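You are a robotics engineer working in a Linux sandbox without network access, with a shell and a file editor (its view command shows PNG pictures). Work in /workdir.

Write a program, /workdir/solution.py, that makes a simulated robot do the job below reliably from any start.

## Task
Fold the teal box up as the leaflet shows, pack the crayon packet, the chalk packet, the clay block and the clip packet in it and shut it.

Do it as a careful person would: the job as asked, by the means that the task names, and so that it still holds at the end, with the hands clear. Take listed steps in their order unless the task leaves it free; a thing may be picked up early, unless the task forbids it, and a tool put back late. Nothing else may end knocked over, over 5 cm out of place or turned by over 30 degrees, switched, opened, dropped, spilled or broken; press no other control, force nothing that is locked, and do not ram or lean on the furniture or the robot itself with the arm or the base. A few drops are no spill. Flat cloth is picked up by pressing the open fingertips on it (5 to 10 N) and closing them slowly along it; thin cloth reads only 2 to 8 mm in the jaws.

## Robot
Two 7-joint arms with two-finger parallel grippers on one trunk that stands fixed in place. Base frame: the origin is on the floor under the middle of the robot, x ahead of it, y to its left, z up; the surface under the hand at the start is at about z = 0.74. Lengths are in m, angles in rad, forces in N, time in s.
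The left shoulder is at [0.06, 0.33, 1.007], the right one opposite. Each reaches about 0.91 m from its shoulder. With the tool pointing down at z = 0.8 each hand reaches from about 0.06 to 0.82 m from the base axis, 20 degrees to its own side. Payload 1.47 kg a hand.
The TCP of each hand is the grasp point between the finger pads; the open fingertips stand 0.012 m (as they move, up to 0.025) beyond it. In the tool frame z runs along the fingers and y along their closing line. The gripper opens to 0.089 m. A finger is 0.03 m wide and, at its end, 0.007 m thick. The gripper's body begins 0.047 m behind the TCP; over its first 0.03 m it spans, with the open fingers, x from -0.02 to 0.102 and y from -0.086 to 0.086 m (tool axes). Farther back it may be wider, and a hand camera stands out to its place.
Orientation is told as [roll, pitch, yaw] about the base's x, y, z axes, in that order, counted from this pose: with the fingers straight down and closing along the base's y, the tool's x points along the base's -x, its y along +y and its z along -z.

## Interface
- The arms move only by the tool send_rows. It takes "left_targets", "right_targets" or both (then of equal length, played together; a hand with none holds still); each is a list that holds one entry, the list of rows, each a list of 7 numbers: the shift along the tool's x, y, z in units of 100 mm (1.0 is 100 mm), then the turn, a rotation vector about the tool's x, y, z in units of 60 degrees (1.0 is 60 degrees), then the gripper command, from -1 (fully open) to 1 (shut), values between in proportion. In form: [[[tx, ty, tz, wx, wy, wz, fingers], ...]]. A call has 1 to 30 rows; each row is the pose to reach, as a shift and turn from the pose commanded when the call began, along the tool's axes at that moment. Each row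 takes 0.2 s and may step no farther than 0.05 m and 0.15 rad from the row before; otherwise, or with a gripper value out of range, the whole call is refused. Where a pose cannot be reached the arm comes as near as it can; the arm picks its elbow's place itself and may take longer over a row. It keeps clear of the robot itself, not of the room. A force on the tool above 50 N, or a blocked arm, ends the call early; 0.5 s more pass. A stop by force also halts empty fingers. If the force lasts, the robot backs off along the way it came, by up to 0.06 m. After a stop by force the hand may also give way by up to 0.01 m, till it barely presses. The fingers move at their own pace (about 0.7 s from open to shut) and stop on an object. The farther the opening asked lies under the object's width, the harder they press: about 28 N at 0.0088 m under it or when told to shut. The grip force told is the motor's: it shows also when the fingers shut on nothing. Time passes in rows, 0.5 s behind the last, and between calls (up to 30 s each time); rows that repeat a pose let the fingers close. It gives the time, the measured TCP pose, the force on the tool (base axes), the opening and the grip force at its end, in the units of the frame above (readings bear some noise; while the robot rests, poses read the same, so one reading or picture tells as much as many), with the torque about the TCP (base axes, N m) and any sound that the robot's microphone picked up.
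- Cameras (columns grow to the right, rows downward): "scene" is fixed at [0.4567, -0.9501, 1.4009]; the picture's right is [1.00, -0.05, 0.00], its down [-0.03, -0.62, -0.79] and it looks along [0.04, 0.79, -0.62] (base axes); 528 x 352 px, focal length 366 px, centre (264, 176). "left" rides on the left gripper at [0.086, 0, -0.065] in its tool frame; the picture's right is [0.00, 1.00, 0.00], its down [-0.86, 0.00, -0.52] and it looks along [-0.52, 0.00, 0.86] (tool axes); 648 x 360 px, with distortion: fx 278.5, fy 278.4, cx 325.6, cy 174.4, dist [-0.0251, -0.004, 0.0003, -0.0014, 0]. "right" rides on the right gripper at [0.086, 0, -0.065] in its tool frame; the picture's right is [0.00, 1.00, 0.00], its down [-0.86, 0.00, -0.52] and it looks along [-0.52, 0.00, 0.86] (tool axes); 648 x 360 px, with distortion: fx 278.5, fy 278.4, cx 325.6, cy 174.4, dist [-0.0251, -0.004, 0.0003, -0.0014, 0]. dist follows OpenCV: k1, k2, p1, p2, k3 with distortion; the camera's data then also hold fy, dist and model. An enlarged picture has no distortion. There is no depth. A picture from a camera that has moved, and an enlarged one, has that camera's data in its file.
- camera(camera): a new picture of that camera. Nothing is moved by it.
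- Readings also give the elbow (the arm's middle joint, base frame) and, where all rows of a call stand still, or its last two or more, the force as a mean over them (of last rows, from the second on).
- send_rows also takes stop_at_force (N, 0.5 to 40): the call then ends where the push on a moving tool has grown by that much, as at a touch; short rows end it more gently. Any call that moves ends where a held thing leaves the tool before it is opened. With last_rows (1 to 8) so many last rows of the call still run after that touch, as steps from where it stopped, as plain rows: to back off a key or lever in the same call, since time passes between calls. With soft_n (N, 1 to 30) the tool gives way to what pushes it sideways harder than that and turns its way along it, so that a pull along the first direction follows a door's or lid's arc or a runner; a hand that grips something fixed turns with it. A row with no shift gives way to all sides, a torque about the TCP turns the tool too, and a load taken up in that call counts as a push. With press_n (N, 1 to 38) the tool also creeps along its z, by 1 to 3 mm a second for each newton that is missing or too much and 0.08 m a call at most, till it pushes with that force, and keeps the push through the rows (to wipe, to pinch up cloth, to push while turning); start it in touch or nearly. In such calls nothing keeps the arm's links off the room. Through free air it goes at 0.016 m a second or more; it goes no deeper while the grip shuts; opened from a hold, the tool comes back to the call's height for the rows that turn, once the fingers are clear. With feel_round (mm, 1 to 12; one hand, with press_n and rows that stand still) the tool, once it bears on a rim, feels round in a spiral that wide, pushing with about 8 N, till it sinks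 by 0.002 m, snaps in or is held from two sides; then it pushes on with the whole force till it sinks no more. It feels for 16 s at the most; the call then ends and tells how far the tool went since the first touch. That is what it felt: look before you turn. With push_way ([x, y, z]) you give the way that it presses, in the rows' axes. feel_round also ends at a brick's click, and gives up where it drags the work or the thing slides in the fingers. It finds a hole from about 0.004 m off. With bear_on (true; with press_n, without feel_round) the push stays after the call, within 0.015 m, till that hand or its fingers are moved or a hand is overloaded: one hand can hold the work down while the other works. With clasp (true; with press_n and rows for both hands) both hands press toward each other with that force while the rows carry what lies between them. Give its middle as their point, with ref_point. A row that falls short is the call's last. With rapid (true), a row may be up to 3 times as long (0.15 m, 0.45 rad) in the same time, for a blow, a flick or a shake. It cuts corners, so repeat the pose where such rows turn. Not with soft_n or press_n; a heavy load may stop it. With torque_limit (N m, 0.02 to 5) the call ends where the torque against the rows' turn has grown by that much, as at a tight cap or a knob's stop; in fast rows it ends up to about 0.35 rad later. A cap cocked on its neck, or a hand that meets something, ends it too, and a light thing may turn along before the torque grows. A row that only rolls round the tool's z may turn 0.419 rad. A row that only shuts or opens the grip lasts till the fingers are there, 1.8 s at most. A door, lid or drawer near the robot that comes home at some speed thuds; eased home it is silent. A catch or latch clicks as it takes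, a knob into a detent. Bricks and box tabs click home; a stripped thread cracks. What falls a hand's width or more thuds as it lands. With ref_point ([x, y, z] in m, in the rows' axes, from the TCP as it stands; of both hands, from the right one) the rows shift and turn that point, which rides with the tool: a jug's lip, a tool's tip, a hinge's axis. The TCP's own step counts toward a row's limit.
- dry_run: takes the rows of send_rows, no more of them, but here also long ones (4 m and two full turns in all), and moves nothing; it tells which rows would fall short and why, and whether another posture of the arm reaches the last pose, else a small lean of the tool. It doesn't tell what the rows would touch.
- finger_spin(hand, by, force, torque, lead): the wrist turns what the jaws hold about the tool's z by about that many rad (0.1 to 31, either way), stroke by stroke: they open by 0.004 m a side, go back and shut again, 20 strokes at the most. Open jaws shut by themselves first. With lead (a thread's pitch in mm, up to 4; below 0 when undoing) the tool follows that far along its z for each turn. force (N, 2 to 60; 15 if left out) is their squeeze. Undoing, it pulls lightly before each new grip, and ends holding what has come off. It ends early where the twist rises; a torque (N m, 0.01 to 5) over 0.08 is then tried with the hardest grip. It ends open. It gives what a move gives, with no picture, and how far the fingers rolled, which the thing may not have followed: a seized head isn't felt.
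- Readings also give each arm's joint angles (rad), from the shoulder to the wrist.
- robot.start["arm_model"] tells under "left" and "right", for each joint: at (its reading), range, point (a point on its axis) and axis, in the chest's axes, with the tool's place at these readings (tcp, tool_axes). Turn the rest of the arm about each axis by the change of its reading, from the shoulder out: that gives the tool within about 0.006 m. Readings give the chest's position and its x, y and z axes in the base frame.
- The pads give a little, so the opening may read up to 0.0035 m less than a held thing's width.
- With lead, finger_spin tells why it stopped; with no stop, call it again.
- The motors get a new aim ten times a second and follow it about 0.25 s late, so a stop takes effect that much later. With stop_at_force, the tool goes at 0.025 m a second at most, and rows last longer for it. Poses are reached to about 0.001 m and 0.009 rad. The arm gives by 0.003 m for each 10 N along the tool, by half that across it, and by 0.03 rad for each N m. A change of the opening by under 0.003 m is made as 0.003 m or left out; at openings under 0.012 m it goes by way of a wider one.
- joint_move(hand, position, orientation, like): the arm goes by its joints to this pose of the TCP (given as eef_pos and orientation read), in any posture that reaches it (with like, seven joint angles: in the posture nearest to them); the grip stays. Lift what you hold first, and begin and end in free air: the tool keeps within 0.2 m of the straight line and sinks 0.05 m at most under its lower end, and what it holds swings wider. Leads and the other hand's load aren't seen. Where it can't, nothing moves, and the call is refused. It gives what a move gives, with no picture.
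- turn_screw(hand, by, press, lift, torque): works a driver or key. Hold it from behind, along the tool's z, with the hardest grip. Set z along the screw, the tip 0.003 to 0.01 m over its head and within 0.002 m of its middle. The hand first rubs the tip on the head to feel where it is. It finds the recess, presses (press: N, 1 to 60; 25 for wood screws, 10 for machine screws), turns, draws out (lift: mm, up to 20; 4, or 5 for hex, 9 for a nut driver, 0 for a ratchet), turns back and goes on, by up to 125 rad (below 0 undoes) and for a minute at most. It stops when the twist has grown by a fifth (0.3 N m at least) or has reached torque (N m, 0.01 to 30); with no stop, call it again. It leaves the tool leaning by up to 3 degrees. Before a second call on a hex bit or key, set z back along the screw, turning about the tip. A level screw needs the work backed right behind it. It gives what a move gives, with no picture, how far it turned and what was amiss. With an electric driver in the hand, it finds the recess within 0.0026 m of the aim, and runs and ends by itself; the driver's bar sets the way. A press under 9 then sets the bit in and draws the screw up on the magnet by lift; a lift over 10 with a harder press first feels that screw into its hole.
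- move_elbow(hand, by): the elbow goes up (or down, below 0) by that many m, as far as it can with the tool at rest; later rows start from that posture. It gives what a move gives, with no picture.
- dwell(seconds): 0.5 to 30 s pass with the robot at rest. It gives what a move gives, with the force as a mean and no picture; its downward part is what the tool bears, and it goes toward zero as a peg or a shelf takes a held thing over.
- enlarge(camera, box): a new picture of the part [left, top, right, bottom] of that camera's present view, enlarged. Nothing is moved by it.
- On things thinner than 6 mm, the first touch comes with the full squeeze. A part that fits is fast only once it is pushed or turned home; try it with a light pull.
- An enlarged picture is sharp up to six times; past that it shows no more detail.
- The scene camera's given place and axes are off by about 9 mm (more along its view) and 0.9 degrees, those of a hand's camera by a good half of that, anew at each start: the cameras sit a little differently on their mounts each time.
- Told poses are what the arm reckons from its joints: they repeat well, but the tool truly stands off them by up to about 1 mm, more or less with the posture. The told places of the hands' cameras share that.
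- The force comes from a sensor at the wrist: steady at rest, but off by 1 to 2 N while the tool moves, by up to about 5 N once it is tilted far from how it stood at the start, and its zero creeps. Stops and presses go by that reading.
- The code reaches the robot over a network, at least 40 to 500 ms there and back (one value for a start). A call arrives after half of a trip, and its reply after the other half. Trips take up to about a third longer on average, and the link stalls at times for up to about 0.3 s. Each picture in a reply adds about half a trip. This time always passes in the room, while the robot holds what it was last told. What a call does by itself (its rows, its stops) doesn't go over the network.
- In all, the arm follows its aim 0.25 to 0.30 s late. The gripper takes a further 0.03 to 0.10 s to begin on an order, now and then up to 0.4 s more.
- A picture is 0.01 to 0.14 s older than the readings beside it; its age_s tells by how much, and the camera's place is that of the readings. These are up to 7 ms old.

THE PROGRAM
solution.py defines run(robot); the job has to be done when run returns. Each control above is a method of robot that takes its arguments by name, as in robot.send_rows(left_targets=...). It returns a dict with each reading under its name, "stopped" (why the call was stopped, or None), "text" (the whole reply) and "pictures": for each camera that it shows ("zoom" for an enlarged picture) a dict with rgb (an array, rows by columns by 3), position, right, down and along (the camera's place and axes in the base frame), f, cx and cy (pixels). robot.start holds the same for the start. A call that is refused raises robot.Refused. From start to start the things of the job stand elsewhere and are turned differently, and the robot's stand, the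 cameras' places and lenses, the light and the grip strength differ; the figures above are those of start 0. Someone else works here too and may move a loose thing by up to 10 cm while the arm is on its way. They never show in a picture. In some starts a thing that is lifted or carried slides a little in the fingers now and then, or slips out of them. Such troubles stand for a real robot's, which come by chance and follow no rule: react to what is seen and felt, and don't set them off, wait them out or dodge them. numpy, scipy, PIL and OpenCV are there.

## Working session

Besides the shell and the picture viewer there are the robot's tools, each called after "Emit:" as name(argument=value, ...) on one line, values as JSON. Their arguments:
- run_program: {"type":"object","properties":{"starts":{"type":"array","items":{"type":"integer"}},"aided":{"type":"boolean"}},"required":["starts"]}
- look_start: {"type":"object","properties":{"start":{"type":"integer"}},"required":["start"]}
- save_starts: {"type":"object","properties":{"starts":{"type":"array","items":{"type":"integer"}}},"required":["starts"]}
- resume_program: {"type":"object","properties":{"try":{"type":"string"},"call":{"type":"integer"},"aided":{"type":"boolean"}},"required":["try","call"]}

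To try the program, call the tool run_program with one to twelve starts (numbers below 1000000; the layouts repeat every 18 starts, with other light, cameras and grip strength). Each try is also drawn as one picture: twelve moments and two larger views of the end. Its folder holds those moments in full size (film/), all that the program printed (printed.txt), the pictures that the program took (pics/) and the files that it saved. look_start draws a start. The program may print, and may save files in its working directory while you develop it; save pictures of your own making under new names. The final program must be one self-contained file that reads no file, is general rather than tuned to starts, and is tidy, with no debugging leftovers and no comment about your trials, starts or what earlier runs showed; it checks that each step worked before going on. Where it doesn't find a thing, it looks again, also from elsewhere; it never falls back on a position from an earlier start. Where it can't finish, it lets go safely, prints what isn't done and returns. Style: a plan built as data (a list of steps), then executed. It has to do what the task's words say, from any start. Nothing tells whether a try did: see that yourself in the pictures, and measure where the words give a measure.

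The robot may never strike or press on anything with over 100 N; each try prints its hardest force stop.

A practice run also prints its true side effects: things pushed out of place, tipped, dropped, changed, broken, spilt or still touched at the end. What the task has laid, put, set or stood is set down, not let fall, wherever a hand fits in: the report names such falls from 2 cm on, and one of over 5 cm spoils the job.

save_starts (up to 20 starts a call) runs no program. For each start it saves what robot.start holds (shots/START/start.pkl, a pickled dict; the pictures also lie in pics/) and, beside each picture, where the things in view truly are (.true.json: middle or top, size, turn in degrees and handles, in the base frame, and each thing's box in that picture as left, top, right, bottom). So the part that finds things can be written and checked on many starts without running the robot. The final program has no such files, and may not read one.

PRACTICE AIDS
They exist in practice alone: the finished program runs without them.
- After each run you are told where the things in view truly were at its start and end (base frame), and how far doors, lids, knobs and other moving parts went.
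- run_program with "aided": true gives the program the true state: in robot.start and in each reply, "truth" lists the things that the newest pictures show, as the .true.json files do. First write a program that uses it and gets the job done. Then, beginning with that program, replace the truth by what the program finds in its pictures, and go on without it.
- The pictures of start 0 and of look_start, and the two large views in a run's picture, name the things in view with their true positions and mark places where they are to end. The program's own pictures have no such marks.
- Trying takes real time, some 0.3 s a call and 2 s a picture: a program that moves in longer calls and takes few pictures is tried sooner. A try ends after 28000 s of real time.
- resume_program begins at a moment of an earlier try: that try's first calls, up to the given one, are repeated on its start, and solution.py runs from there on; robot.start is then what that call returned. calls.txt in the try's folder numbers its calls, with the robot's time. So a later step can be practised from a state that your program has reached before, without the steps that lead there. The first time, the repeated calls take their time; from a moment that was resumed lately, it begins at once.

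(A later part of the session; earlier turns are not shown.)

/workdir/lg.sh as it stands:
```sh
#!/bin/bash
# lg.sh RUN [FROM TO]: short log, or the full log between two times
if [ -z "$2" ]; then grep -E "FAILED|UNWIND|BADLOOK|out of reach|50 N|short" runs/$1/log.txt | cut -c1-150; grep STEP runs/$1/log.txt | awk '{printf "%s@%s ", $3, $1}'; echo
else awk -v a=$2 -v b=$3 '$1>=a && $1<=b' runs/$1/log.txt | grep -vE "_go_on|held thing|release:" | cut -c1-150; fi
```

Emit:
run_program(starts=[55,56,58,60,61,63,65,80], aided=true)

```text
start 55: the program ran to its end; ended at 834 s after 398 calls; force stops 1, the hardest at 50 N; side effects: none; picture: runs/073_start55/film.png
truly, at the start (base frame, m): teal box middle [0.495, -0.277, 0.741], turned -152.0 degrees; crayon packet middle [0.661, 0.21, 0.757], turned -175.0 degrees; teal box inside top [0.495, -0.278, 0.743], turned -152.0 degrees; chalk packet middle [0.572, 0.202, 0.759], turned -175.0 degrees; clay block middle [0.674, 0.081, 0.758], turned -175.0 degrees; clip packet middle [0.584, 0.072, 0.758], turned -175.0 degrees; teal box front wall middle [0.441, -0.177, 0.741], turned to -0.0 degrees (shut 90.0, open 0.0); teal box left front ear middle [0.554, -0.117, 0.741], turned to -0.0 degrees (shut 90.0, open 0.0); teal box wall top middle [0.427, -0.15, 0.741], turned to -0.0 degrees (shut 90.0, open 0.0); teal box left side middle [0.608, -0.216, 0.741], turned to 0.0 degrees (shut 90.0, open 0.0); teal box inner wall middle [0.413, -0.124, 0.741], turned to -0.0 degrees (shut 90.0, open 0.0); teal box right front ear middle [0.329, -0.238, 0.741], turned to -0.0 degrees (shut 90.0, open 0.0); teal box right side middle [0.382, -0.337, 0.741], turned to 0.0 degrees (shut 90.0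, open 0.0); teal box back wall middle [0.548, -0.376, 0.741], turned to -0.0 degrees (shut 90.0, open 0.0); teal box left back ear middle [0.661, -0.315, 0.741], turned to 0.0 degrees (shut 90.0, open 0.0); order board middle [0.623, 0.141, 0.744], turned -175.0 degrees
truly, at the end (base frame, m): teal box wall top middle [0.46, -0.037, 0.795], turned to 86.4 degrees (shut 90.0, open 0.0); teal box front wall middle [0.46, -0.034, 0.768], turned to 89.5 degrees (shut 90.0, open 0.0); teal box inner wall middle [0.46, -0.041, 0.769], turned to 92.8 degrees (shut 90.0, open 0.0); teal box lid flap middle [0.461, -0.045, 0.766], turned to 85.2 degrees (shut 90.0, open 0.0); teal box lid middle [0.467, -0.127, 0.791], turned to 94.5 degrees (shut 90.0, open 0.0); teal box left side middle [0.568, -0.112, 0.768], turned to 89.7 degrees (shut 90.0, open 0.0); teal box left lid wing middle [0.563, -0.117, 0.77], turned to 92.5 degrees (shut 90.0, open 0.0); order board middle [0.623, 0.141, 0.744], turned -175.0 degrees; teal box right side middle [0.366, -0.128, 0.768], turned to 90.2 degrees (shut 90.0, open 0.0); teal box back wall middle [0.474, -0.208, 0.768], turned to 87.8 degrees (shut 90.0, open 0.0); box leaflet middle [0.832, -0.285, 0.873], turned -77.0 degrees
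truly, parts that move: teal box front wall turns from 90 (shut) to 0 (open) degrees: -0 at the start, -0.4 to 90.5 on the way, 89.5 at the end; teal box left front ear turns from 90 (shut) to 0 (open) degrees: -0 at the start, -22.3 to 150.3 on the way, 89.6 at the end; teal box wall top turns from 90 (shut) to 0 (open) degrees: -0 at the start, -0.3 to 97.4 on the way, 86.4 at the end; teal box left side turns from 90 (shut) to 0 (open) degrees: 0 at the start, 0 to 144.3 on the way, 89.7 at the end; teal box inner wall turns from 90 (shut) to 0 (open) degrees: -0 at the start, -1.3 to 109.1 on the way, 92.8 at the end; teal box right front ear turns from 90 (shut) to 0 (open) degrees: -0 at the start, -60.1 to 150.2 on the way, 89.6 at the end; teal box right side turns from 90 (shut) to 0 (open) degrees: 0 at the start, 0 to 155.2 on the way, 90.2 at the end; teal box back wall turns from 90 (shut) to 0 (open) degrees: -0 at the start, -0.4 to 90.5 on the way, 87.8 at the end
The box is folded, packed and shut.

start 56: the program ran to its end; ended at 1004 s after 441 calls; force stops 2, the hardest at 50 N; side effects: none; picture: runs/073_start56/film.png
truly, at the start (base frame, m): teal box middle [0.564, -0.101, 0.741], turned 166.0 degrees; crayon packet middle [0.672, 0.187, 0.757], turned 69.0 degrees; teal box inside top [0.564, -0.102, 0.743], turned 166.0 degrees; chalk packet middle [0.705, 0.27, 0.759], turned 69.0 degrees; clay block middle [0.551, 0.234, 0.758], turned 69.0 degrees; clip packet middle [0.584, 0.318, 0.758], turned 69.0 degrees; teal box right side middle [0.44, -0.069, 0.741], turned to 0.0 degrees (shut 90.0, open 0.0); teal box right front ear middle [0.468, 0.04, 0.741], turned to -0.0 degrees (shut 90.0, open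 0.0); teal box right back ear middle [0.412, -0.178, 0.741], turned to 0.0 degrees (shut 90.0, open 0.0); teal box front wall middle [0.592, 0.009, 0.741], turned to -0.0 degrees (shut 90.0, open 0.0); order board middle [0.628, 0.252, 0.744], turned 69.0 degrees; teal box back wall middle [0.536, -0.21, 0.741], turned to -0.0 degrees (shut 90.0, open 0.0); teal box wall top middle [0.599, 0.038, 0.741], turned to -0.0 degrees (shut 90.0, open 0.0); teal box right lid wing middle [0.395, -0.289, 0.741], turned to 0.0 degrees (shut 90.0, open 0.0); teal box inner wall middle [0.607, 0.067, 0.741], turned to -0.0 degrees (shut 90.0, open 0.0); teal box lid middle [0.51, -0.315, 0.741], turned to 0.0 degrees (shut 90.0, open 0.0)
truly, at the end (base frame, m): teal box wall top middle [0.502, -0.01, 0.795], turned to 85.9 degrees (shut 90.0, open 0.0); teal box front wall middle [0.502, -0.006, 0.768], turned to 89.5 degrees (shut 90.0, open 0.0); teal box inner wall middle [0.503, -0.013, 0.769], turned to 93.3 degrees (shut 90.0, open 0.0); teal box lid flap middle [0.503, -0.018, 0.766], turned to 85.7 degrees (shut 90.0, open 0.0); teal box lid middle [0.511, -0.1, 0.791], turned to 94.1 degrees (shut 90.0, open 0.0); teal box left side middle [0.611, -0.084, 0.768], turned to 89.7 degrees (shut 90.0, open 0.0); teal box left lid wing middle [0.605, -0.088, 0.77], turned to 94.6 degrees (shut 90.0, open 0.0); teal box right lid wing middle [0.414, -0.106, 0.77], turned to 91.2 degrees (shut 90.0, open 0.0); teal box right side middle [0.409, -0.102, 0.768], turned to 89.6 degrees (shut 90.0, open 0.0); order board middle [0.628, 0.252, 0.744], turned 69.0 degrees; teal box back wall middle [0.518, -0.18, 0.768], turned to 88.2 degrees (shut 90.0, open 0.0); box leaflet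 middle [0.838, -0.156, 0.873], turned -92.0 degrees
truly, parts that move: teal box right side turns from 90 (shut) to 0 (open) degrees: 0 at the start, 0 to 149.1 on the way, 89.6 at the end; teal box right front ear turns from 90 (shut) to 0 (open) degrees: -0 at the start, -37.3 to 150.8 on the way, 89.6 at the end; teal box right back ear turns from 90 (shut) to 0 (open) degrees: 0 at the start, -37.3 to 150.5 on the way, 89.5 at the end; teal box front wall turns from 90 (shut) to 0 (open) degrees: -0 at the start, -0.7 to 90.5 on the way, 89.5 at the end; teal box back wall turns from 90 (shut) to 0 (open) degrees: -0 at the start, -0.7 to 90.5 on the way, 88.2 at the end; teal box wall top turns from 90 (shut) to 0 (open) degrees: -0 at the start, -0.4 to 97.4 on the way, 85.9 at the end; teal box right lid wing turns from 90 (shut) to 0 (open) degrees: 0 at the start, 0 to 155.3 on the way, 91.2 at the end; teal box inner wall turns from 90 (shut) to 0 (open) degrees: -0 at the start, -3.5 to 109.4 on the way, 93.3 at the end
Could not fold the right side up: the right side stands at only 15 degrees
Could not pack the clay block: a finger landed on something
The box is folded, packed and shut.

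start 58: the program ran to its end; ended at 799 s after 375 calls; force stops 0; side effects: none; picture: runs/073_start58/film.png
truly, at the start (base frame, m): teal box middle [0.454, -0.167, 0.741], turned -165.0 degrees; crayon packet middle [0.422, 0.279, 0.757], turned -109.0 degrees; teal box inside top [0.454, -0.169, 0.743], turned -165.0 degrees; chalk packet middle [0.392, 0.194, 0.759], turned -109.0 degrees; clay block middle [0.545, 0.237, 0.758], turned -109.0 degrees; clip packet middle [0.515, 0.152, 0.758], turned -109.0 degrees; teal box left back ear middle [0.607, -0.241, 0.741], turned to 0.0 degrees (shut 90.0, open 0.0); teal box left side middle [0.578, -0.133, 0.741], turned to 0.0 degrees (shut 90.0, open 0.0); order board middle [0.468, 0.216, 0.744], turned -109.0 degrees; teal box back wall middle [0.484, -0.276, 0.741], turned to -0.0 degrees (shut 90.0, open 0.0); box leaflet middle [0.81, -0.114, 0.873], turned -82.0 degrees; teal box left lid wing middle [0.627, -0.352, 0.741], turned to 0.0 degrees (shut 90.0, open 0.0); teal box left front ear middle [0.547, -0.025, 0.741], turned to -0.0 degrees (shut 90.0, open 0.0); teal box lid middle [0.513, -0.38, 0.741], turned to 0.0 degrees (shut 90.0, open 0.0); teal box front wall middle [0.424, -0.058, 0.741], turned to -0.0 degrees (shut 90.0, open 0.0); teal box wall top middle [0.416, -0.029, 0.741], turned to -0.0 degrees (shut 90.0, open 0.0)
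truly, at the end (base frame, m): teal box wall top middle [0.489, -0.024, 0.795], turned to 86.9 degrees (shut 90.0, open 0.0); teal box front wall middle [0.489, -0.02, 0.768], turned to 89.5 degrees (shut 90.0, open 0.0); teal box inner wall middle [0.489, -0.027, 0.769], turned to 92.4 degrees (shut 90.0, open 0.0); teal box lid flap middle [0.489, -0.032, 0.766], turned to 85.2 degrees (shut 90.0, open 0.0); teal box lid middle [0.491, -0.114, 0.791], turned to 94.6 degrees (shut 90.0, open 0.0); teal box left side middle [0.593, -0.105, 0.768], turned to 89.7 degrees (shut 90.0, open 0.0); teal box left lid wing middle [0.587, -0.11, 0.77], turned to 92.5 degrees (shut 90.0, open 0.0); teal box right lid wing middle [0.395, -0.114, 0.77], turned to 92.1 degrees (shut 90.0, open 0.0); teal box right side middle [0.389, -0.109, 0.768], turned to 89.7 degrees (shut 90.0, open 0.0); order board middle [0.468, 0.216, 0.744], turned -109.0 degrees; teal box back wall middle [0.493, -0.195, 0.768], turned to 87.8 degrees (shut 90.0, open 0.0); box leaflet middle [0.81, -0.114, 0.873], turned -82.0 degrees
truly, parts that move: teal box left back ear turns from 90 (shut) to 0 (open) degrees: 0 at the start, -27.9 to 150.3 on the way, 89.6 at the end; teal box left side turns from 90 (shut) to 0 (open) degrees: 0 at the start, 0 to 146.9 on the way, 89.7 at the end; teal box back wall turns from 90 (shut) to 0 (open) degrees: -0 at the start, -0.8 to 90.5 on the way, 87.8 at the end; teal box left lid wing turns from 90 (shut) to 0 (open) degrees: 0 at the start, 0 to 158.6 on the way, 92.5 at the end; teal box left front ear turns from 90 (shut) to 0 (open) degrees: -0 at the start, -27.9 to 149.4 on the way, 89.6 at the end; teal box lid turns from 90 (shut) to 0 (open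) degrees: 0 at the start, -0.9 to 94.6 on the way, 94.6 at the end; teal box front wall turns from 90 (shut) to 0 (open) degrees: -0 at the start, -0.6 to 90.5 on the way, 89.5 at the end; teal box wall top turns from 90 (shut) to 0 (open) degrees: -0 at the start, -0.3 to 97.8 on the way, 86.9 at the end
The box is folded, packed and shut.

start 60: the program ran to its end; ended at 905 s after 423 calls; force stops 0; side effects: none; picture: runs/073_start60/film.png
truly, at the start (base frame, m): teal box middle [0.522, -0.118, 0.741], turned 171.0 degrees; crayon packet middle [0.498, 0.211, 0.757], turned 12.0 degrees; teal box inside top [0.522, -0.119, 0.743], turned 171.0 degrees; chalk packet middle [0.586, 0.23, 0.759], turned 12.0 degrees; clay block middle [0.471, 0.338, 0.758], turned 12.0 degrees; clip packet middle [0.559, 0.357, 0.758], turned 12.0 degrees; teal box right side middle [0.396, -0.097, 0.741], turned to 0.0 degrees (shut 90.0, open 0.0); teal box right front ear middle [0.414, 0.014, 0.741], turned to -0.0 degrees (shut 90.0, open 0.0); order board middle [0.528, 0.284, 0.744], turned 12.0 degrees; teal box front wall middle [0.541, -0.006, 0.741], turned to -0.0 degrees (shut 90.0, open 0.0); teal box right back ear middle [0.378, -0.208, 0.741], turned to 0.0 degrees (shut 90.0, open 0.0); teal box wall top middle [0.545, 0.023, 0.741], turned to -0.0 degrees (shut 90.0, open 0.0); teal box inner wall middle [0.55, 0.052, 0.741], turned to -0.0 degrees (shut 90.0, open 0.0); teal box back wall middle [0.504, -0.23, 0.741], turned to -0.0 degrees (shut 90.0, open 0.0); teal box left side middle [0.649, -0.138, 0.741], turned to 0.0 degrees (shut 90.0, open 0.0); teal box right lid wing middle [0.37, -0.321, 0.741], turned to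 0.0 degrees (shut 90.0, open 0.0)
truly, at the end (base frame, m): teal box wall top middle [0.494, -0.01, 0.795], turned to 85.8 degrees (shut 90.0, open 0.0); teal box front wall middle [0.494, -0.007, 0.768], turned to 89.5 degrees (shut 90.0, open 0.0); teal box inner wall middle [0.495, -0.014, 0.769], turned to 93.4 degrees (shut 90.0, open 0.0); teal box lid flap middle [0.495, -0.019, 0.766], turned to 85.2 degrees (shut 90.0, open 0.0); teal box lid middle [0.502, -0.101, 0.791], turned to 94.6 degrees (shut 90.0, open 0.0); teal box left side middle [0.603, -0.085, 0.768], turned to 89.7 degrees (shut 90.0, open 0.0); teal box left lid wing middle [0.597, -0.09, 0.77], turned to 94.0 degrees (shut 90.0, open 0.0); teal box right lid wing middle [0.405, -0.106, 0.77], turned to 90.9 degrees (shut 90.0, open 0.0); teal box right side middle [0.4, -0.102, 0.768], turned to 89.8 degrees (shut 90.0, open 0.0); teal box back wall middle [0.509, -0.181, 0.768], turned to 87.8 degrees (shut 90.0, open 0.0); order board middle [0.528, 0.284, 0.744], turned 12.0 degrees; box leaflet middle [0.873, -0.165, 0.873], turned -98.0 degrees
truly, parts that move: teal box right side turns from 90 (shut) to 0 (open) degrees: 0 at the start, 0 to 151.5 on the way, 89.8 at the end; teal box right front ear turns from 90 (shut) to 0 (open) degrees: -0 at the start, -46.8 to 149 on the way, 89.6 at the end; teal box front wall turns from 90 (shut) to 0 (open) degrees: -0 at the start, -0.3 to 90.5 on the way, 89.5 at the end; teal box right back ear turns from 90 (shut) to 0 (open) degrees: 0 at the start, -46.8 to 150.3 on the way, 89.5 at the end; teal box wall top turns from 90 (shut) to 0 (open) degrees: -0 at the start, -0.3 to 97.6 on the way, 85.8 at the end; teal box inner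 wall turns from 90 (shut) to 0 (open) degrees: -0 at the start, -2.6 to 109.1 on the way, 93.4 at the end; teal box back wall turns from 90 (shut) to 0 (open) degrees: -0 at the start, -0.6 to 90.5 on the way, 87.8 at the end; teal box left side turns from 90 (shut) to 0 (open) degrees: 0 at the start, 0 to 143.9 on the way, 89.7 at the end
Could not fold the flap: the edge slipped off the finger
Could not pack the clip packet: the packet is not in the fingers
The box is folded, packed and shut.

start 61: the program ran to its end; ended at 836 s after 428 calls; force stops 0; side effects: none; picture: runs/073_start61/film.png
truly, at the start (base frame, m): teal box middle [0.507, -0.209, 0.741], turned -177.0 degrees; crayon packet middle [0.619, 0.173, 0.757], turned 141.0 degrees; teal box inside top [0.507, -0.211, 0.743], turned -177.0 degrees; chalk packet middle [0.549, 0.23, 0.759], turned 141.0 degrees; clay block middle [0.537, 0.072, 0.758], turned 141.0 degrees; clip packet middle [0.467, 0.129, 0.758], turned 141.0 degrees; teal box right front ear middle [0.373, -0.103, 0.742], turned to -0.0 degrees (shut 90.0, open 0.0); teal box front wall middle [0.501, -0.096, 0.742], turned to -0.0 degrees (shut 90.0, open 0.0); teal box right side middle [0.379, -0.216, 0.741], turned to -0.0 degrees (shut 90.0, open 0.0); teal box wall top middle [0.5, -0.066, 0.741], turned to 0.0 degrees (shut 90.0, open 0.0); teal box inner wall middle [0.498, -0.037, 0.741], turned to 0.0 degrees (shut 90.0, open 0.0); teal box right back ear middle [0.385, -0.328, 0.741], turned to 0.0 degrees (shut 90.0, open 0.0); teal box back wall middle [0.512, -0.322, 0.742], turned to 0.0 degrees (shut 90.0, open 0.0); teal box left front ear middle [0.629, -0.09, 0.742], turned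 to -0.0 degrees (shut 90.0, open 0.0); order board middle [0.543, 0.151, 0.744], turned 141.0 degrees; teal box left side middle [0.635, -0.203, 0.741], turned to -0.0 degrees (shut 90.0, open 0.0)
truly, at the end (base frame, m): teal box middle [0.466, -0.12, 0.741], turned -175.0 degrees; teal box wall top middle [0.459, -0.036, 0.795], turned to 85.6 degrees (shut 90.0, open 0.0); teal box front wall middle [0.459, -0.033, 0.768], turned to 89.5 degrees (shut 90.0, open 0.0); teal box inner wall middle [0.46, -0.04, 0.769], turned to 93.6 degrees (shut 90.0, open 0.0); teal box lid flap middle [0.46, -0.044, 0.766], turned to 85.8 degrees (shut 90.0, open 0.0); teal box lid middle [0.467, -0.126, 0.791], turned to 94.1 degrees (shut 90.0, open 0.0); teal box left side middle [0.567, -0.111, 0.768], turned to 89.6 degrees (shut 90.0, open 0.0); teal box left lid wing middle [0.562, -0.116, 0.77], turned to 92.1 degrees (shut 90.0, open 0.0); order board middle [0.543, 0.151, 0.744], turned 141.0 degrees; teal box right side middle [0.365, -0.128, 0.768], turned to 89.9 degrees (shut 90.0, open 0.0); teal box back wall middle [0.473, -0.207, 0.768], turned to 88.2 degrees (shut 90.0, open 0.0); box leaflet middle [0.832, -0.149, 0.873], turned -91.0 degrees
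truly, parts that move: teal box right front ear turns from 90 (shut) to 0 (open) degrees: -0 at the start, -58.1 to 149.3 on the way, 89.6 at the end; teal box front wall turns from 90 (shut) to 0 (open) degrees: -0 at the start, -0.8 to 90.5 on the way, 89.5 at the end; teal box right side turns from 90 (shut) to 0 (open) degrees: -0 at the start, -0 to 154.6 on the way, 89.9 at the end; teal box wall top turns from 90 (shut) to 0 (open) degrees: 0 at the start, -0.3 to 97.3 on the way, 85.6 at the end; teal box inner wall turns from 90 (shut) to 0 (open) degrees: 0 at the start, -2.4 to 109.2 on the way, 93.6 at the end; teal box right back ear turns from 90 (shut) to 0 (open) degrees: 0 at the start, -58.1 to 149.8 on the way, 89.5 at the end; teal box back wall turns from 90 (shut) to 0 (open) degrees: 0 at the start, -0.5 to 90.5 on the way, 88.2 at the end; teal box left front ear turns from 90 (shut) to 0 (open) degrees: -0 at the start, -27.9 to 149.3 on the way, 89.6 at the end
Could not fold the front wall up: the left hand was stopped: out of reach
Could not fold the front wall up: the left hand did not get through
The box is folded, packed and shut.

start 63: the program ran to its end; ended at 816 s after 364 calls; force stops 0; side effects: none; picture: runs/073_start63/film.png
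truly, at the start (base frame, m): teal box middle [0.515, -0.069, 0.741], turned 179.0 degrees; crayon packet middle [0.727, 0.292, 0.757], turned 118.0 degrees; teal box inside top [0.515, -0.071, 0.743], turned 179.0 degrees; chalk packet middle [0.686, 0.371, 0.759], turned 118.0 degrees; clay block middle [0.612, 0.231, 0.758], turned 118.0 degrees; clip packet middle [0.57, 0.311, 0.758], turned 118.0 degrees; teal box right side middle [0.387, -0.066, 0.741], turned to 0.0 degrees (shut 90.0, open 0.0); teal box back wall middle [0.512, -0.182, 0.741], turned to -0.0 degrees (shut 90.0, open 0.0); teal box right back ear middle [0.384, -0.178, 0.741], turned to 0.0 degrees (shut 90.0, open 0.0); teal box front wall middle [0.518, 0.044, 0.741], turned to -0.0 degrees (shut 90.0, open 0.0); teal box right front ear middle [0.39, 0.047, 0.741], turned to -0.0 degrees (shut 90.0, open 0.0); teal box wall top middle [0.519, 0.074, 0.741], turned to -0.0 degrees (shut 90.0, open 0.0); teal box left side middle [0.643, -0.072, 0.741], turned to 0.0 degrees (shut 90.0, open 0.0); teal box inner wall middle [0.519, 0.103, 0.741], turned to -0.0 degrees (shut 90.0, open 0.0); teal box left back ear middle [0.64, -0.185, 0.741], turned to 0.0 degrees (shut 90.0, open 0.0); teal box lid middle [0.509, -0.29, 0.741], turned to 0.0 degrees (shut 90.0, open 0.0)
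truly, at the end (base frame, m): teal box middle [0.48, -0.103, 0.741], turned -178.0 degrees; teal box wall top middle [0.477, -0.019, 0.795], turned to 87.0 degrees (shut 90.0, open 0.0); teal box front wall middle [0.477, -0.016, 0.768], turned to 89.5 degrees (shut 90.0, open 0.0); teal box inner wall middle [0.477, -0.023, 0.769], turned to 92.2 degrees (shut 90.0, open 0.0); teal box lid flap middle [0.477, -0.028, 0.767], turned to 85.6 degrees (shut 90.0, open 0.0); teal box lid middle [0.481, -0.11, 0.792], turned to 94.2 degrees (shut 90.0, open 0.0); teal box left lid wing middle [0.576, -0.103, 0.771], turned to 92.7 degrees (shut 90.0, open 0.0); teal box left side middle [0.582, -0.099, 0.768], turned to 89.6 degrees (shut 90.0, open 0.0); teal box right lid wing middle [0.384, -0.111, 0.771], turned to 91.4 degrees (shut 90.0, open 0.0); teal box right side middle [0.379, -0.107, 0.768], turned to 89.9 degrees (shut 90.0, open 0.0); teal box back wall middle [0.484, -0.19, 0.768], turned to 87.8 degrees (shut 90.0, open 0.0); order board middle [0.649, 0.301, 0.744], turned 118.0 degrees; box leaflet middle [0.867, -0.204, 0.873], turned -98.0 degrees
truly, parts that move: teal box right side turns from 90 (shut) to 0 (open) degrees: 0 at the start, 0 to 149.1 on the way, 89.9 at the end; teal box back wall turns from 90 (shut) to 0 (open) degrees: -0 at the start, -0.6 to 90.5 on the way, 87.8 at the end; teal box right back ear turns from 90 (shut) to 0 (open) degrees: 0 at the start, -37.6 to 150.4 on the way, 89.5 at the end; teal box front wall turns from 90 (shut) to 0 (open) degrees: -0 at the start, -0.4 to 90.5 on the way, 89.5 at the end; teal box right front ear turns from 90 (shut) to 0 (open) degrees: -0 at the start, -37.7 to 149.5 on the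 way, 89.6 at the end; teal box wall top turns from 90 (shut) to 0 (open) degrees: -0 at the start, -0.3 to 97.8 on the way, 87 at the end; teal box left side turns from 90 (shut) to 0 (open) degrees: 0 at the start, 0 to 145.9 on the way, 89.6 at the end; teal box inner wall turns from 90 (shut) to 0 (open) degrees: -0 at the start, -0.9 to 109.5 on the way, 92.2 at the end
The box is folded, packed and shut.

start 65: the program ran to its end; ended at 925 s after 467 calls; force stops 0; side effects: none; picture: runs/073_start65/film.png
truly, at the start (base frame, m): teal box middle [0.49, -0.276, 0.741], turned 180.0 degrees; crayon packet middle [0.437, 0.079, 0.757], turned -88.0 degrees; teal box inside top [0.49, -0.277, 0.743], turned 180.0 degrees; chalk packet middle [0.441, -0.011, 0.759], turned -88.0 degrees; clay block middle [0.567, 0.084, 0.758], turned -88.0 degrees; clip packet middle [0.571, -0.006, 0.758], turned -88.0 degrees; teal box right side middle [0.362, -0.275, 0.741], turned to 0.0 degrees (shut 90.0, open 0.0); teal box right front ear middle [0.362, -0.162, 0.741], turned to -0.0 degrees (shut 90.0, open 0.0); teal box front wall middle [0.49, -0.162, 0.741], turned to -0.0 degrees (shut 90.0, open 0.0); teal box wall top middle [0.49, -0.132, 0.741], turned to -0.0 degrees (shut 90.0, open 0.0); teal box right back ear middle [0.361, -0.387, 0.741], turned to 0.0 degrees (shut 90.0, open 0.0); teal box inner wall middle [0.491, -0.103, 0.741], turned to -0.0 degrees (shut 90.0, open 0.0); teal box back wall middle [0.489, -0.389, 0.741], turned to -0.0 degrees (shut 90.0, open 0.0); order board middle [0.504, 0.036, 0.744], turned -88.0 degrees; teal box left side middle [0.618, -0.276, 0.741], turned to 0.0 degrees (shut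 90.0, open 0.0); teal box left front ear middle [0.618, -0.164, 0.741], turned to -0.0 degrees (shut 90.0, open 0.0)
truly, at the end (base frame, m): teal box wall top middle [0.398, -0.085, 0.795], turned to 86.4 degrees (shut 90.0, open 0.0); teal box front wall middle [0.398, -0.081, 0.768], turned to 89.5 degrees (shut 90.0, open 0.0); teal box inner wall middle [0.399, -0.088, 0.769], turned to 92.8 degrees (shut 90.0, open 0.0); teal box lid flap middle [0.4, -0.093, 0.766], turned to 85.2 degrees (shut 90.0, open 0.0); order board middle [0.504, 0.036, 0.744], turned -88.0 degrees; teal box lid middle [0.41, -0.174, 0.791], turned to 94.6 degrees (shut 90.0, open 0.0); teal box left side middle [0.51, -0.154, 0.768], turned to 89.7 degrees (shut 90.0, open 0.0); teal box left lid wing middle [0.506, -0.159, 0.77], turned to 92.1 degrees (shut 90.0, open 0.0); teal box right side middle [0.309, -0.181, 0.768], turned to 89.7 degrees (shut 90.0, open 0.0); teal box back wall middle [0.421, -0.254, 0.768], turned to 87.8 degrees (shut 90.0, open 0.0); box leaflet middle [0.741, -0.37, 0.873], turned -93.0 degrees
truly, parts that move: teal box right side turns from 90 (shut) to 0 (open) degrees: 0 at the start, 0 to 150.5 on the way, 89.7 at the end; teal box right front ear turns from 90 (shut) to 0 (open) degrees: -0 at the start, -43.2 to 149.4 on the way, 89.6 at the end; teal box front wall turns from 90 (shut) to 0 (open) degrees: -0 at the start, -0.1 to 90.5 on the way, 89.5 at the end; teal box wall top turns from 90 (shut) to 0 (open) degrees: -0 at the start, -0.3 to 97.4 on the way, 86.4 at the end; teal box right back ear turns from 90 (shut) to 0 (open) degrees: 0 at the start, -43.2 to 150.2 on the way, 89.5 at the end; teal box inner wall turns from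 90 (shut) to 0 (open) degrees: -0 at the start, -2.1 to 108.8 on the way, 92.8 at the end; teal box back wall turns from 90 (shut) to 0 (open) degrees: -0 at the start, -0.5 to 90.5 on the way, 87.8 at the end; teal box left side turns from 90 (shut) to 0 (open) degrees: 0 at the start, 0 to 145.5 on the way, 89.7 at the end
Could not fold the front wall up: the box does not look as expected
Could not pack the crayon packet: a finger landed on something
The box is folded, packed and shut.

start 80: the program ran to its end; ended at 807 s after 386 calls; force stops 0; side effects: none; picture: runs/073_start80/film.png
truly, at the start (base frame, m): teal box middle [0.392, -0.173, 0.741], turned -172.0 degrees; crayon packet middle [0.466, 0.224, 0.757], turned 129.0 degrees; teal box inside top [0.392, -0.174, 0.743], turned -172.0 degrees; chalk packet middle [0.41, 0.295, 0.759], turned 129.0 degrees; clay block middle [0.364, 0.143, 0.758], turned 129.0 degrees; clip packet middle [0.308, 0.213, 0.758], turned 129.0 degrees; order board middle [0.387, 0.219, 0.744], turned 129.0 degrees; teal box front wall middle [0.376, -0.06, 0.741], turned to -0.0 degrees (shut 90.0, open 0.0); teal box wall top middle [0.372, -0.031, 0.741], turned to -0.0 degrees (shut 90.0, open 0.0); teal box right side middle [0.265, -0.19, 0.741], turned to 0.0 degrees (shut 90.0, open 0.0); teal box inner wall middle [0.368, -0.002, 0.741], turned to -0.0 degrees (shut 90.0, open 0.0); teal box right front ear middle [0.25, -0.079, 0.741], turned to -0.0 degrees (shut 90.0, open 0.0); teal box left side middle [0.519, -0.155, 0.741], turned to 0.0 degrees (shut 90.0, open 0.0); teal box left front ear middle [0.503, -0.043, 0.741], turned to -0.0 degrees (shut 90.0, open 0.0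); teal box back wall middle [0.408, -0.285, 0.741], turned to -0.0 degrees (shut 90.0, open 0.0); teal box right back ear middle [0.281, -0.302, 0.741], turned to 0.0 degrees (shut 90.0, open 0.0)
truly, at the end (base frame, m): teal box wall top middle [0.365, -0.082, 0.795], turned to 86.0 degrees (shut 90.0, open 0.0); teal box front wall middle [0.364, -0.079, 0.768], turned to 89.5 degrees (shut 90.0, open 0.0); teal box inner wall middle [0.365, -0.086, 0.769], turned to 93.2 degrees (shut 90.0, open 0.0); teal box lid flap middle [0.366, -0.091, 0.766], turned to 85.3 degrees (shut 90.0, open 0.0); teal box lid middle [0.383, -0.171, 0.791], turned to 94.5 degrees (shut 90.0, open 0.0); teal box left side middle [0.481, -0.143, 0.768], turned to 89.7 degrees (shut 90.0, open 0.0); teal box left lid wing middle [0.476, -0.149, 0.77], turned to 93.9 degrees (shut 90.0, open 0.0); teal box right side middle [0.282, -0.185, 0.768], turned to 89.7 degrees (shut 90.0, open 0.0); teal box back wall middle [0.4, -0.25, 0.768], turned to 87.8 degrees (shut 90.0, open 0.0); order board middle [0.387, 0.219, 0.744], turned 129.0 degrees; box leaflet middle [0.671, -0.289, 0.873], turned -89.0 degrees; practice cloth middle [0.56, -0.738, 0.755], its own corners [[0.473, -0.671, 0.76], [0.453, -0.805, 0.742], [0.638, -0.794, 0.752], [0.658, -0.691, 0.741]], 31% lying open
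truly, parts that move: teal box front wall turns from 90 (shut) to 0 (open) degrees: -0 at the start, -0.1 to 90.5 on the way, 89.5 at the end; teal box wall top turns from 90 (shut) to 0 (open) degrees: -0 at the start, -0.3 to 97.6 on the way, 86 at the end; teal box right side turns from 90 (shut) to 0 (open) degrees: 0 at the start, 0 to 146.8 on the way, 89.7 at the end; teal box inner wall turns from 90 (shut) to 0 (open) degrees: -0 at the start, -3.2 to 109.5 on the way, 93.2 at the end; teal box right front ear turns from 90 (shut) to 0 (open) degrees: -0 at the start, -27.9 to 149.9 on the way, 89.6 at the end; teal box left side turns from 90 (shut) to 0 (open) degrees: 0 at the start, 0 to 146.7 on the way, 89.7 at the end; teal box left front ear turns from 90 (shut) to 0 (open) degrees: -0 at the start, -27.9 to 150.2 on the way, 89.6 at the end; teal box back wall turns from 90 (shut) to 0 (open) degrees: -0 at the start, -0.3 to 90.5 on the way, 87.8 at the end
The box is folded, packed and shut.
```

```bash
cd /workdir && for s in 55 56 60 61 65; do echo == $s; ./lg.sh 073_start$s | cut -c1-170; done; grep -B4 -A3 "50 N" runs/073_start55/log.txt runs/073_start56/log.txt -h | cut -c1-120
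```

```text
== 55
 387     >> left hand out of reach, approached as far as the arm can: row 9 (row 9: the arm is stretched; short by 0.009 m and 0.07 rad)
 632     >> stopped in row 1 (left hand): the force on the tool passed its limit at 50 N (the readings are from after the stop); the commanded pose is
0@0 1@40 2@88 3@136 4@186 5@231 6@259 7@300 8@345 9@393 10@432 11@457 12@500 13@524 14@567 15@610 16@667 17@696 18@728 19@759 20@788 
== 56
 118     >> stopped in row 4 (left hand): the force on the tool passed its limit at 50 N (the readings are from after the stop); the commanded pose is
 147 FAILED 2 Failed('the right side stands at only 15 degrees')
 200     >> stopped in row 12 (left hand): the force on the tool passed its limit at 50 N (the readings are from after the stop); the commanded pose i
 866 FAILED 18 Failed('a finger landed on something')
0@0 1@43 2@94 2@173 3@229 4@282 5@332 6@360 7@406 8@453 9@508 10@551 11@558 12@607 13@635 14@683 15@731 16@792 17@822 18@854 18@889 19@920 20@953 
== 60
 562 FAILED 14 Failed('the edge slipped off the finger')
 786  UNWIND left 142 -18 -143 119 -15 48 -71
 808 FAILED 19 Failed('the packet is not in the fingers')
0@0 1@40 2@65 3@113 4@162 5@208 6@235 7@278 8@323 9@373 10@411 11@418 12@463 13@489 14@533 14@586 15@627 16@687 17@717 18@748 19@779 19@828 20@857 
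== 61
 299  UNWIND right 111 5 -122 130 5 53 74
 319  UNWIND right 140 -8 -144 135 29 46 63
 364     >> left hand out of reach, approached as far as the arm can: row 2 (row 2: joint 4 at its end (1 is at the shoulder); short by 0.005 m and 0.
 365     >> left hand out of reach, approached as far as the arm can: row 1 (row 1: joint 4 at its end (1 is at the shoulder); short by 0.004 m and 0.
 366     >> left hand out of reach, approached as far as the arm can: row 1 (row 1: joint 4 at its end (1 is at the shoulder); short by 0.004 m and 0.
 367     >> left hand out of reach, approached as far as the arm can: row 1 (row 1: joint 4 at its end (1 is at the shoulder); short by 0.004 m and 0.
 368     >> left hand out of reach, approached as far as the arm can: row 1 (row 1: joint 4 at its end (1 is at the shoulder); short by 0.005 m and 0.
 368     >> left hand out of reach, approached as far as the arm can: row 1 (row 1: joint 4 at its end (1 is at the shoulder); short by 0.005 m and 0.
 368 FAILED 8 Failed('the left hand was stopped: out of reach')
 376     >> left hand out of reach, approached as far as the arm can: row 1 (row 1: joint 4 at its end (1 is at the shoulder); short by 0.008 m and 0.
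 377     >> left hand out of reach, approached as far as the arm can: row 1 (row 1: joint 4 at its end (1 is at the shoulder); short by 0.023 m and 0.
 377     >> left hand out of reach, approached as far as the arm can: row 1 (row 1: joint 4 at its end (1 is at the shoulder); short by 0.038 m and 0.
 378     >> left hand out of reach, approached as far as the arm can: row 1 (row 1: joint 4 at its end (1 is at the shoulder); short by 0.026 m and 0.
 379     >> left hand out of reach, approached as far as the arm can: row 1 (row 1: joint 4 at its end (1 is at the shoulder); short by 0.025 m and 0.
 380     >> left hand out of reach, approached as far as the arm can: row 1 (row 1: joint 4 at its end (1 is at the shoulder); short by 0.025 m and 0.
 381     >> left hand out of reach, approached as far as the arm can: row 2 (row 2: the arm is stretched; short by 0.01 m and 0.0 rad)
 382     >> left hand out of reach, approached as far as the arm can: row 1 (row 1: the arm is stretched; short by 0.023 m and 0.0 rad)
 383     >> left hand out of reach, approached as far as the arm can: row 1 (row 1: the arm is stretched; short by 0.018 m and 0.0 rad)
 384     >> left hand out of reach, approached as far as the arm can: row 1 (row 1: the arm is stretched; short by 0.041 m and 0.0 rad)
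 385     >> left hand out of reach, approached as far as the arm can: row 1 (row 1: the arm is stretched; short by 0.041 m and 0.0 rad)
 386     >> left hand out of reach, approached as far as the arm can: row 1 (row 1: the arm is stretched; short by 0.039 m and 0.0 rad)
0@0 1@38 2@59 3@103 4@149 5@192 6@218 7@256 8@310 8@408 9@419 10@455 11@478 12@524 13@547 14@588 15@631 16@686 17@712 18@739 19@766 20@792 
== 65
 373     >> left hand out of reach, approached as far as the arm can: row 7 (row 7: the arm is stretched; short by 0.005 m and 0.052 rad)
 379  BADLOOK #30 450.2 -297.9 -5.9 | 1.2 -2.9 0.1 | e0.57 n135 m2203 fw40/42 wt32/22
 379  BADLOOK #30 450.2 -297.9 -5.9 | 1.2 -2.9 0.1 | e0.57 n135 m2144 fw40/42 wt32/22
 379 FAILED 8 Failed('the box does not look as expected')
 419     >> left hand out of reach, approached as far as the arm can: row 2 (row 2: the arm is stretched; short by 0.011 m and 0.0 rad)
 718 FAILED 16 Failed('a finger landed on something')
0@0 1@39 2@80 3@127 4@175 5@220 6@248 7@288 8@332 8@424 9@434 10@471 11@495 12@537 13@562 14@607 15@651 16@708 16@754 17@794 18@822 19@850 20@879 
 623    hold:937 l 0.3 16.5 9.1 w41.3 F -1 2 14 off9  
 625    hold:940 l -0.5 16.3 8.5 w42.4 F -1 3 26 off18  
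 625  LOOK #47 466.5 -121.4 5.1 | -0.5 -1.4 0.1 | e0.75 n121 m0 
 631    raise_back:1212 r 0.3 -308.3 19.5 w45.9 F 0 -0 0   
 632     >> stopped in row 1 (left hand): the force on the tool passed its limit at 50 N (the readings are from after th
 634    _after_stop:655 l -1.1 15.5 8.8 w42.9 F -3 3 29 off18  f70
 635    _play:643 r 0.1 -308.0 18.6 w3.2 F 1 -1 0   
 635    raise_back:1213 r 0.1 -308.0 18.6 w3.2 F 1 -1 0   
--
 108    hold:940 l 52.8 36.6 8.8 w28.4 F -5 1 30 off23  
 108  LOOK #13 476.8 -110.5 359.2 | -0.2 -1.5 0.2 | e0.42 n123 m0 
 115    prise:1020 r -138.5 49.7 0.7 w44.0 F -1 -1 4   
 116    prise:1023 r -131.7 50.1 0.5 w44.3 F -3 1 1   
 118     >> stopped in row 4 (left hand): the force on the tool passed its limit at 50 N (the readings are from after th
 120    _after_stop:655 l 54.6 36.6 9.0 w30.8 F -2 1 31 off23  
 124    _play:643 r -114.0 48.8 30.9 w45.9 F -12 -1 3   rs36
 124    prise:1025 r -114.0 48.8 30.9 w45.9 F -12 -1 3   
--
 188    hold:940 l 54.2 36.5 9.1 w31.3 F 1 1 26 off21  
 188  LOOK #19 487.8 -114.0 362.5 | -0.2 -1.0 -0.5 | e0.48 n143 m0 
 195    prise:1020 r -136.2 50.3 1.9 w44.3 F -0 -1 5 off3  rs7
 197    prise:1023 r -130.0 50.0 2.3 w44.0 F -1 1 1   rs10
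 200     >> stopped in row 12 (left hand): the force on the tool passed its limit at 50 N (the readings are from after t
 201    _after_stop:655 l 54.4 36.7 8.9 w31.3 F 2 1 28 off21  rs13
 204    _play:643 r -109.7 49.5 35.4 w44.8 F -7 -1 2   rs50
 204    prise:1025 r -109.7 49.5 35.4 w44.8 F -7 -1 2   
```

```bash
cd /workdir && ./lg.sh 073_start56 124 148; ./lg.sh 073_start61 310 392 | grep -v ">>"; awk '$1>=255 && $1<=400' runs/073_start61/joints.txt | grep " l " | cut -c1-130
```

```text
 124    _play:643 r -114.0 48.8 30.9 w45.9 F -12 -1 3   rs36
 124    prise:1025 r -114.0 48.8 30.9 w45.9 F -12 -1 3   
 125    prise:1029 r -134.5 49.7 23.7 w43.5 F -0 -0 -0 off8  rs13
 127    crease:1069 r -143.4 49.9 7.8 w29.7 F 1 0 1   
 130    crease:1075 r -50.1 -20.5 17.4 w29.7 F 0 0 -0   
 143    crease:1077 r -100.2 24.1 85.8 w29.7 F -0 0 -0   
 147  LOOK #14 490.9 -114.8 362.2 | -0.1 -0.8 0.2 | e0.49 n140 m0 rs15/13 rfe-1/0 rbe-4/0
 147 FAILED 2 Failed('the right side stands at only 15 degrees')
 310  LOOK #26 482.7 -236.3 1.2 | -0.3 0.7 0.2 | e0.52 n175 m0 
 310 STEP 8 fold the front wall up #145
 319  UNWIND right 140 -8 -144 135 29 46 63
 322    unwind:704 r 54.4 -134.1 315.7 w29.7 F 1 0 0   
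 325  UNWOUND right 43 1 -50 98 1 82 -6 540 -379 1080
 328  LOOK #27 483.8 -236.8 1.3 | 0.8 -0.8 0.3 | e0.25 n204 m0 
 332    hold:930 r 0.1 -41.8 13.1 w29.7 F 1 1 0   
 333    hold:937 r 0.1 -41.9 9.2 w30.3 F -1 1 18 off9  
 335    hold:940 r 0.1 -41.9 9.0 w31.2 F -3 2 29 off13  
 335  LOOK #28 483.9 -236.8 1.3 | -0.1 -0.8 0.3 | e0.25 n191 m0 
 339    prise:1020 l 0.5 184.1 2.8 w36.0 F -2 1 7 off4  
 340    prise:1023 l 0.1 179.0 2.7 w36.9 F -1 5 2   
 345    prise:1025 l 2.4 147.4 55.5 w36.9 F 0 6 3   fw4 wt42 iw16
 347    prise:1029 l 0.2 185.7 30.1 w35.7 F -0 -0 0 off4  fw0 wt16 iw2
 352    raise_front:1136 l 0.1 134.1 45.2 w36.3 F -0 4 1   fw10 wt46 iw14
 354    raise_front:1137 l 0.0 145.1 31.9 w3.3 F 1 -3 1   fw8 wt48 iw18
 359    raise_front:1140 l -0.4 88.7 80.0 w3.3 F -2 3 -4 off3  fw84 wt9 iw-2
 363    raise_front:1141 l -0.0 122.9 50.5 w3.3 F 6 -3 2 off5  fw30 wt68 iw21
 368    _play:643 l 1.4 117.8 58.3 w3.3 F -8 6 8  STOP fw40 wt62 iw11
 368    _play:643 l 1.4 117.8 58.3 w3.3 F -8 6 8  STOP 
 368    _play:643 l 1.4 117.8 58.3 w3.3 F -8 6 8  STOP 
 368    _play:643 l 1.4 117.8 58.3 w3.3 F -8 6 8  STOP 
 368    _play:643 l 1.4 117.8 58.3 w3.3 F -8 6 8  STOP 
 368    raise_front:1143 l 1.4 117.8 58.3 w3.3 F -8 6 8  STOP 
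 368 FAILED 8 Failed('the left hand was stopped: out of reach')
 371    let_go:1420 l 1.8 117.0 61.3 w24.0 F 0 -0 1 off4  fw47 wt43
 372    let_go:1421 l 4.1 117.2 91.5 w24.0 F -0 -0 0 off6  fw42 wt36 iw8
 375    _play:643 r -0.7 -41.9 78.6 w29.7 F 1 1 -0   
 380    _play:643 l 8.5 132.9 93.3 w24.0 F -0 -1 0  STOP 
 380    _play:643 l 8.5 132.9 93.3 w24.0 F -0 -1 0  STOP 
 380    _play:643 l 8.5 132.9 93.3 w24.0 F -0 -1 0  STOP 
 380    _play:643 l 8.5 132.9 93.3 w24.0 F -0 -1 0  STOP 
 380    _play:643 l 8.5 132.9 93.3 w24.0 F -0 -1 0  STOP 
 380    let_go:1423 l 8.5 132.9 93.3 w24.0 F -0 -1 0  STOP 
 386    _play:643 l 3.9 138.5 196.4 w24.0 F -0 -0 0  STOP 
 386    _play:643 l 3.9 138.5 196.4 w24.0 F -0 -0 0  STOP 
 386    _play:643 l 3.9 138.5 196.4 w24.0 F -0 -0 0  STOP 
 386    _play:643 l 3.9 138.5 196.4 w24.0 F -0 -0 0  STOP 
 386    _play:643 l 3.9 138.5 196.4 w24.0 F -0 -0 0  STOP 
 388    let_go:1420 l 3.9 138.4 196.7 w30.0 F -0 -0 0   
 389    let_go:1421 l 3.9 138.4 196.7 w30.0 F -0 -0 0   
 390    let_go:1420 r -0.2 -42.0 79.8 w35.7 F 1 1 0   
 391    let_go:1421 r -0.4 -42.4 98.4 w35.7 F 1 1 -0   
 261 7 settle:693 l -30 66 72 105 -49 36 -34 | tcp 564 -42 839 | elb 323 424 1110 | cam -88 
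 317 8 settle:693 l -5 43 57 87 -24 54 52 | tcp 555 -100 939 | elb 283 306 1203 | cam 1 
 338 8 prise:1018 l 0 41 45 108 -36 42 65 | tcp 480 -50 778 | elb 282 292 1202 | cam 1 
 349 8 raise_front:1135 l -8 39 49 115 -31 32 59 | tcp 479 -42 789 | elb 276 321 1212 | cam 1 
 368 8 move_both:596 l 54 88 17 -3 -31 114 51 | tcp 483 -129 821 | elb 220 82 967 | cam 1 REACH
 368 8 move_both:596 l 54 88 17 -3 -31 114 51 | tcp 483 -129 821 | elb 220 82 967 | cam 1 REACH
 368 8 move_both:596 l 54 88 17 -3 -31 114 51 | tcp 483 -129 821 | elb 220 82 967 | cam 1 REACH
 368 8 move_both:596 l 54 88 17 -3 -31 114 51 | tcp 483 -129 821 | elb 220 82 967 | cam 1 REACH
 368 8 move_both:596 l 54 88 17 -3 -31 114 51 | tcp 483 -129 821 | elb 220 82 967 | cam 1 REACH
 368 8 perform:1466 l 54 88 17 -3 -31 114 51 | tcp 483 -129 821 | elb 220 82 967 | cam 1 REACH
 380 8 move_both:596 l 53 85 16 -3 -30 117 49 | tcp 490 -114 856 | elb 228 85 985 | cam 2 REACH
 380 8 move_both:596 l 53 85 16 -3 -30 117 49 | tcp 490 -114 856 | elb 228 85 985 | cam 2 REACH
 380 8 move_both:596 l 53 85 16 -3 -30 117 49 | tcp 490 -114 856 | elb 228 85 985 | cam 2 REACH
 380 8 move_both:596 l 53 85 16 -3 -30 117 49 | tcp 490 -114 856 | elb 228 85 985 | cam 2 REACH
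 380 8 move_both:596 l 53 85 16 -3 -30 117 49 | tcp 490 -114 856 | elb 228 85 985 | cam 2 REACH
 380 8 achieve:1480 l 53 85 16 -3 -30 117 49 | tcp 490 -114 856 | elb 228 85 985 | cam 2 REACH
 386 8 move_both:596 l 51 62 5 22 -18 115 50 | tcp 485 -108 959 | elb 236 108 1098 | cam 2 REACH
 386 8 move_both:596 l 51 62 5 22 -18 115 50 | tcp 485 -108 959 | elb 236 108 1098 | cam 2 REACH
 386 8 move_both:596 l 51 62 5 22 -18 115 50 | tcp 485 -108 959 | elb 236 108 1098 | cam 2 REACH
 386 8 move_both:596 l 51 62 5 22 -18 115 50 | tcp 485 -108 959 | elb 236 108 1098 | cam 2 REACH
 386 8 move_both:596 l 51 62 5 22 -18 115 50 | tcp 485 -108 959 | elb 236 108 1098 | cam 2 REACH
 386 8 overview:801 l 51 62 5 22 -18 115 50 | tcp 485 -108 959 | elb 236 108 1098 | cam 2 REACH
 395 8 overview:801 l 25 -32 -7 137 -18 46 28 | tcp 480 230 1089 | elb -36 382 1284 | cam 0 
```

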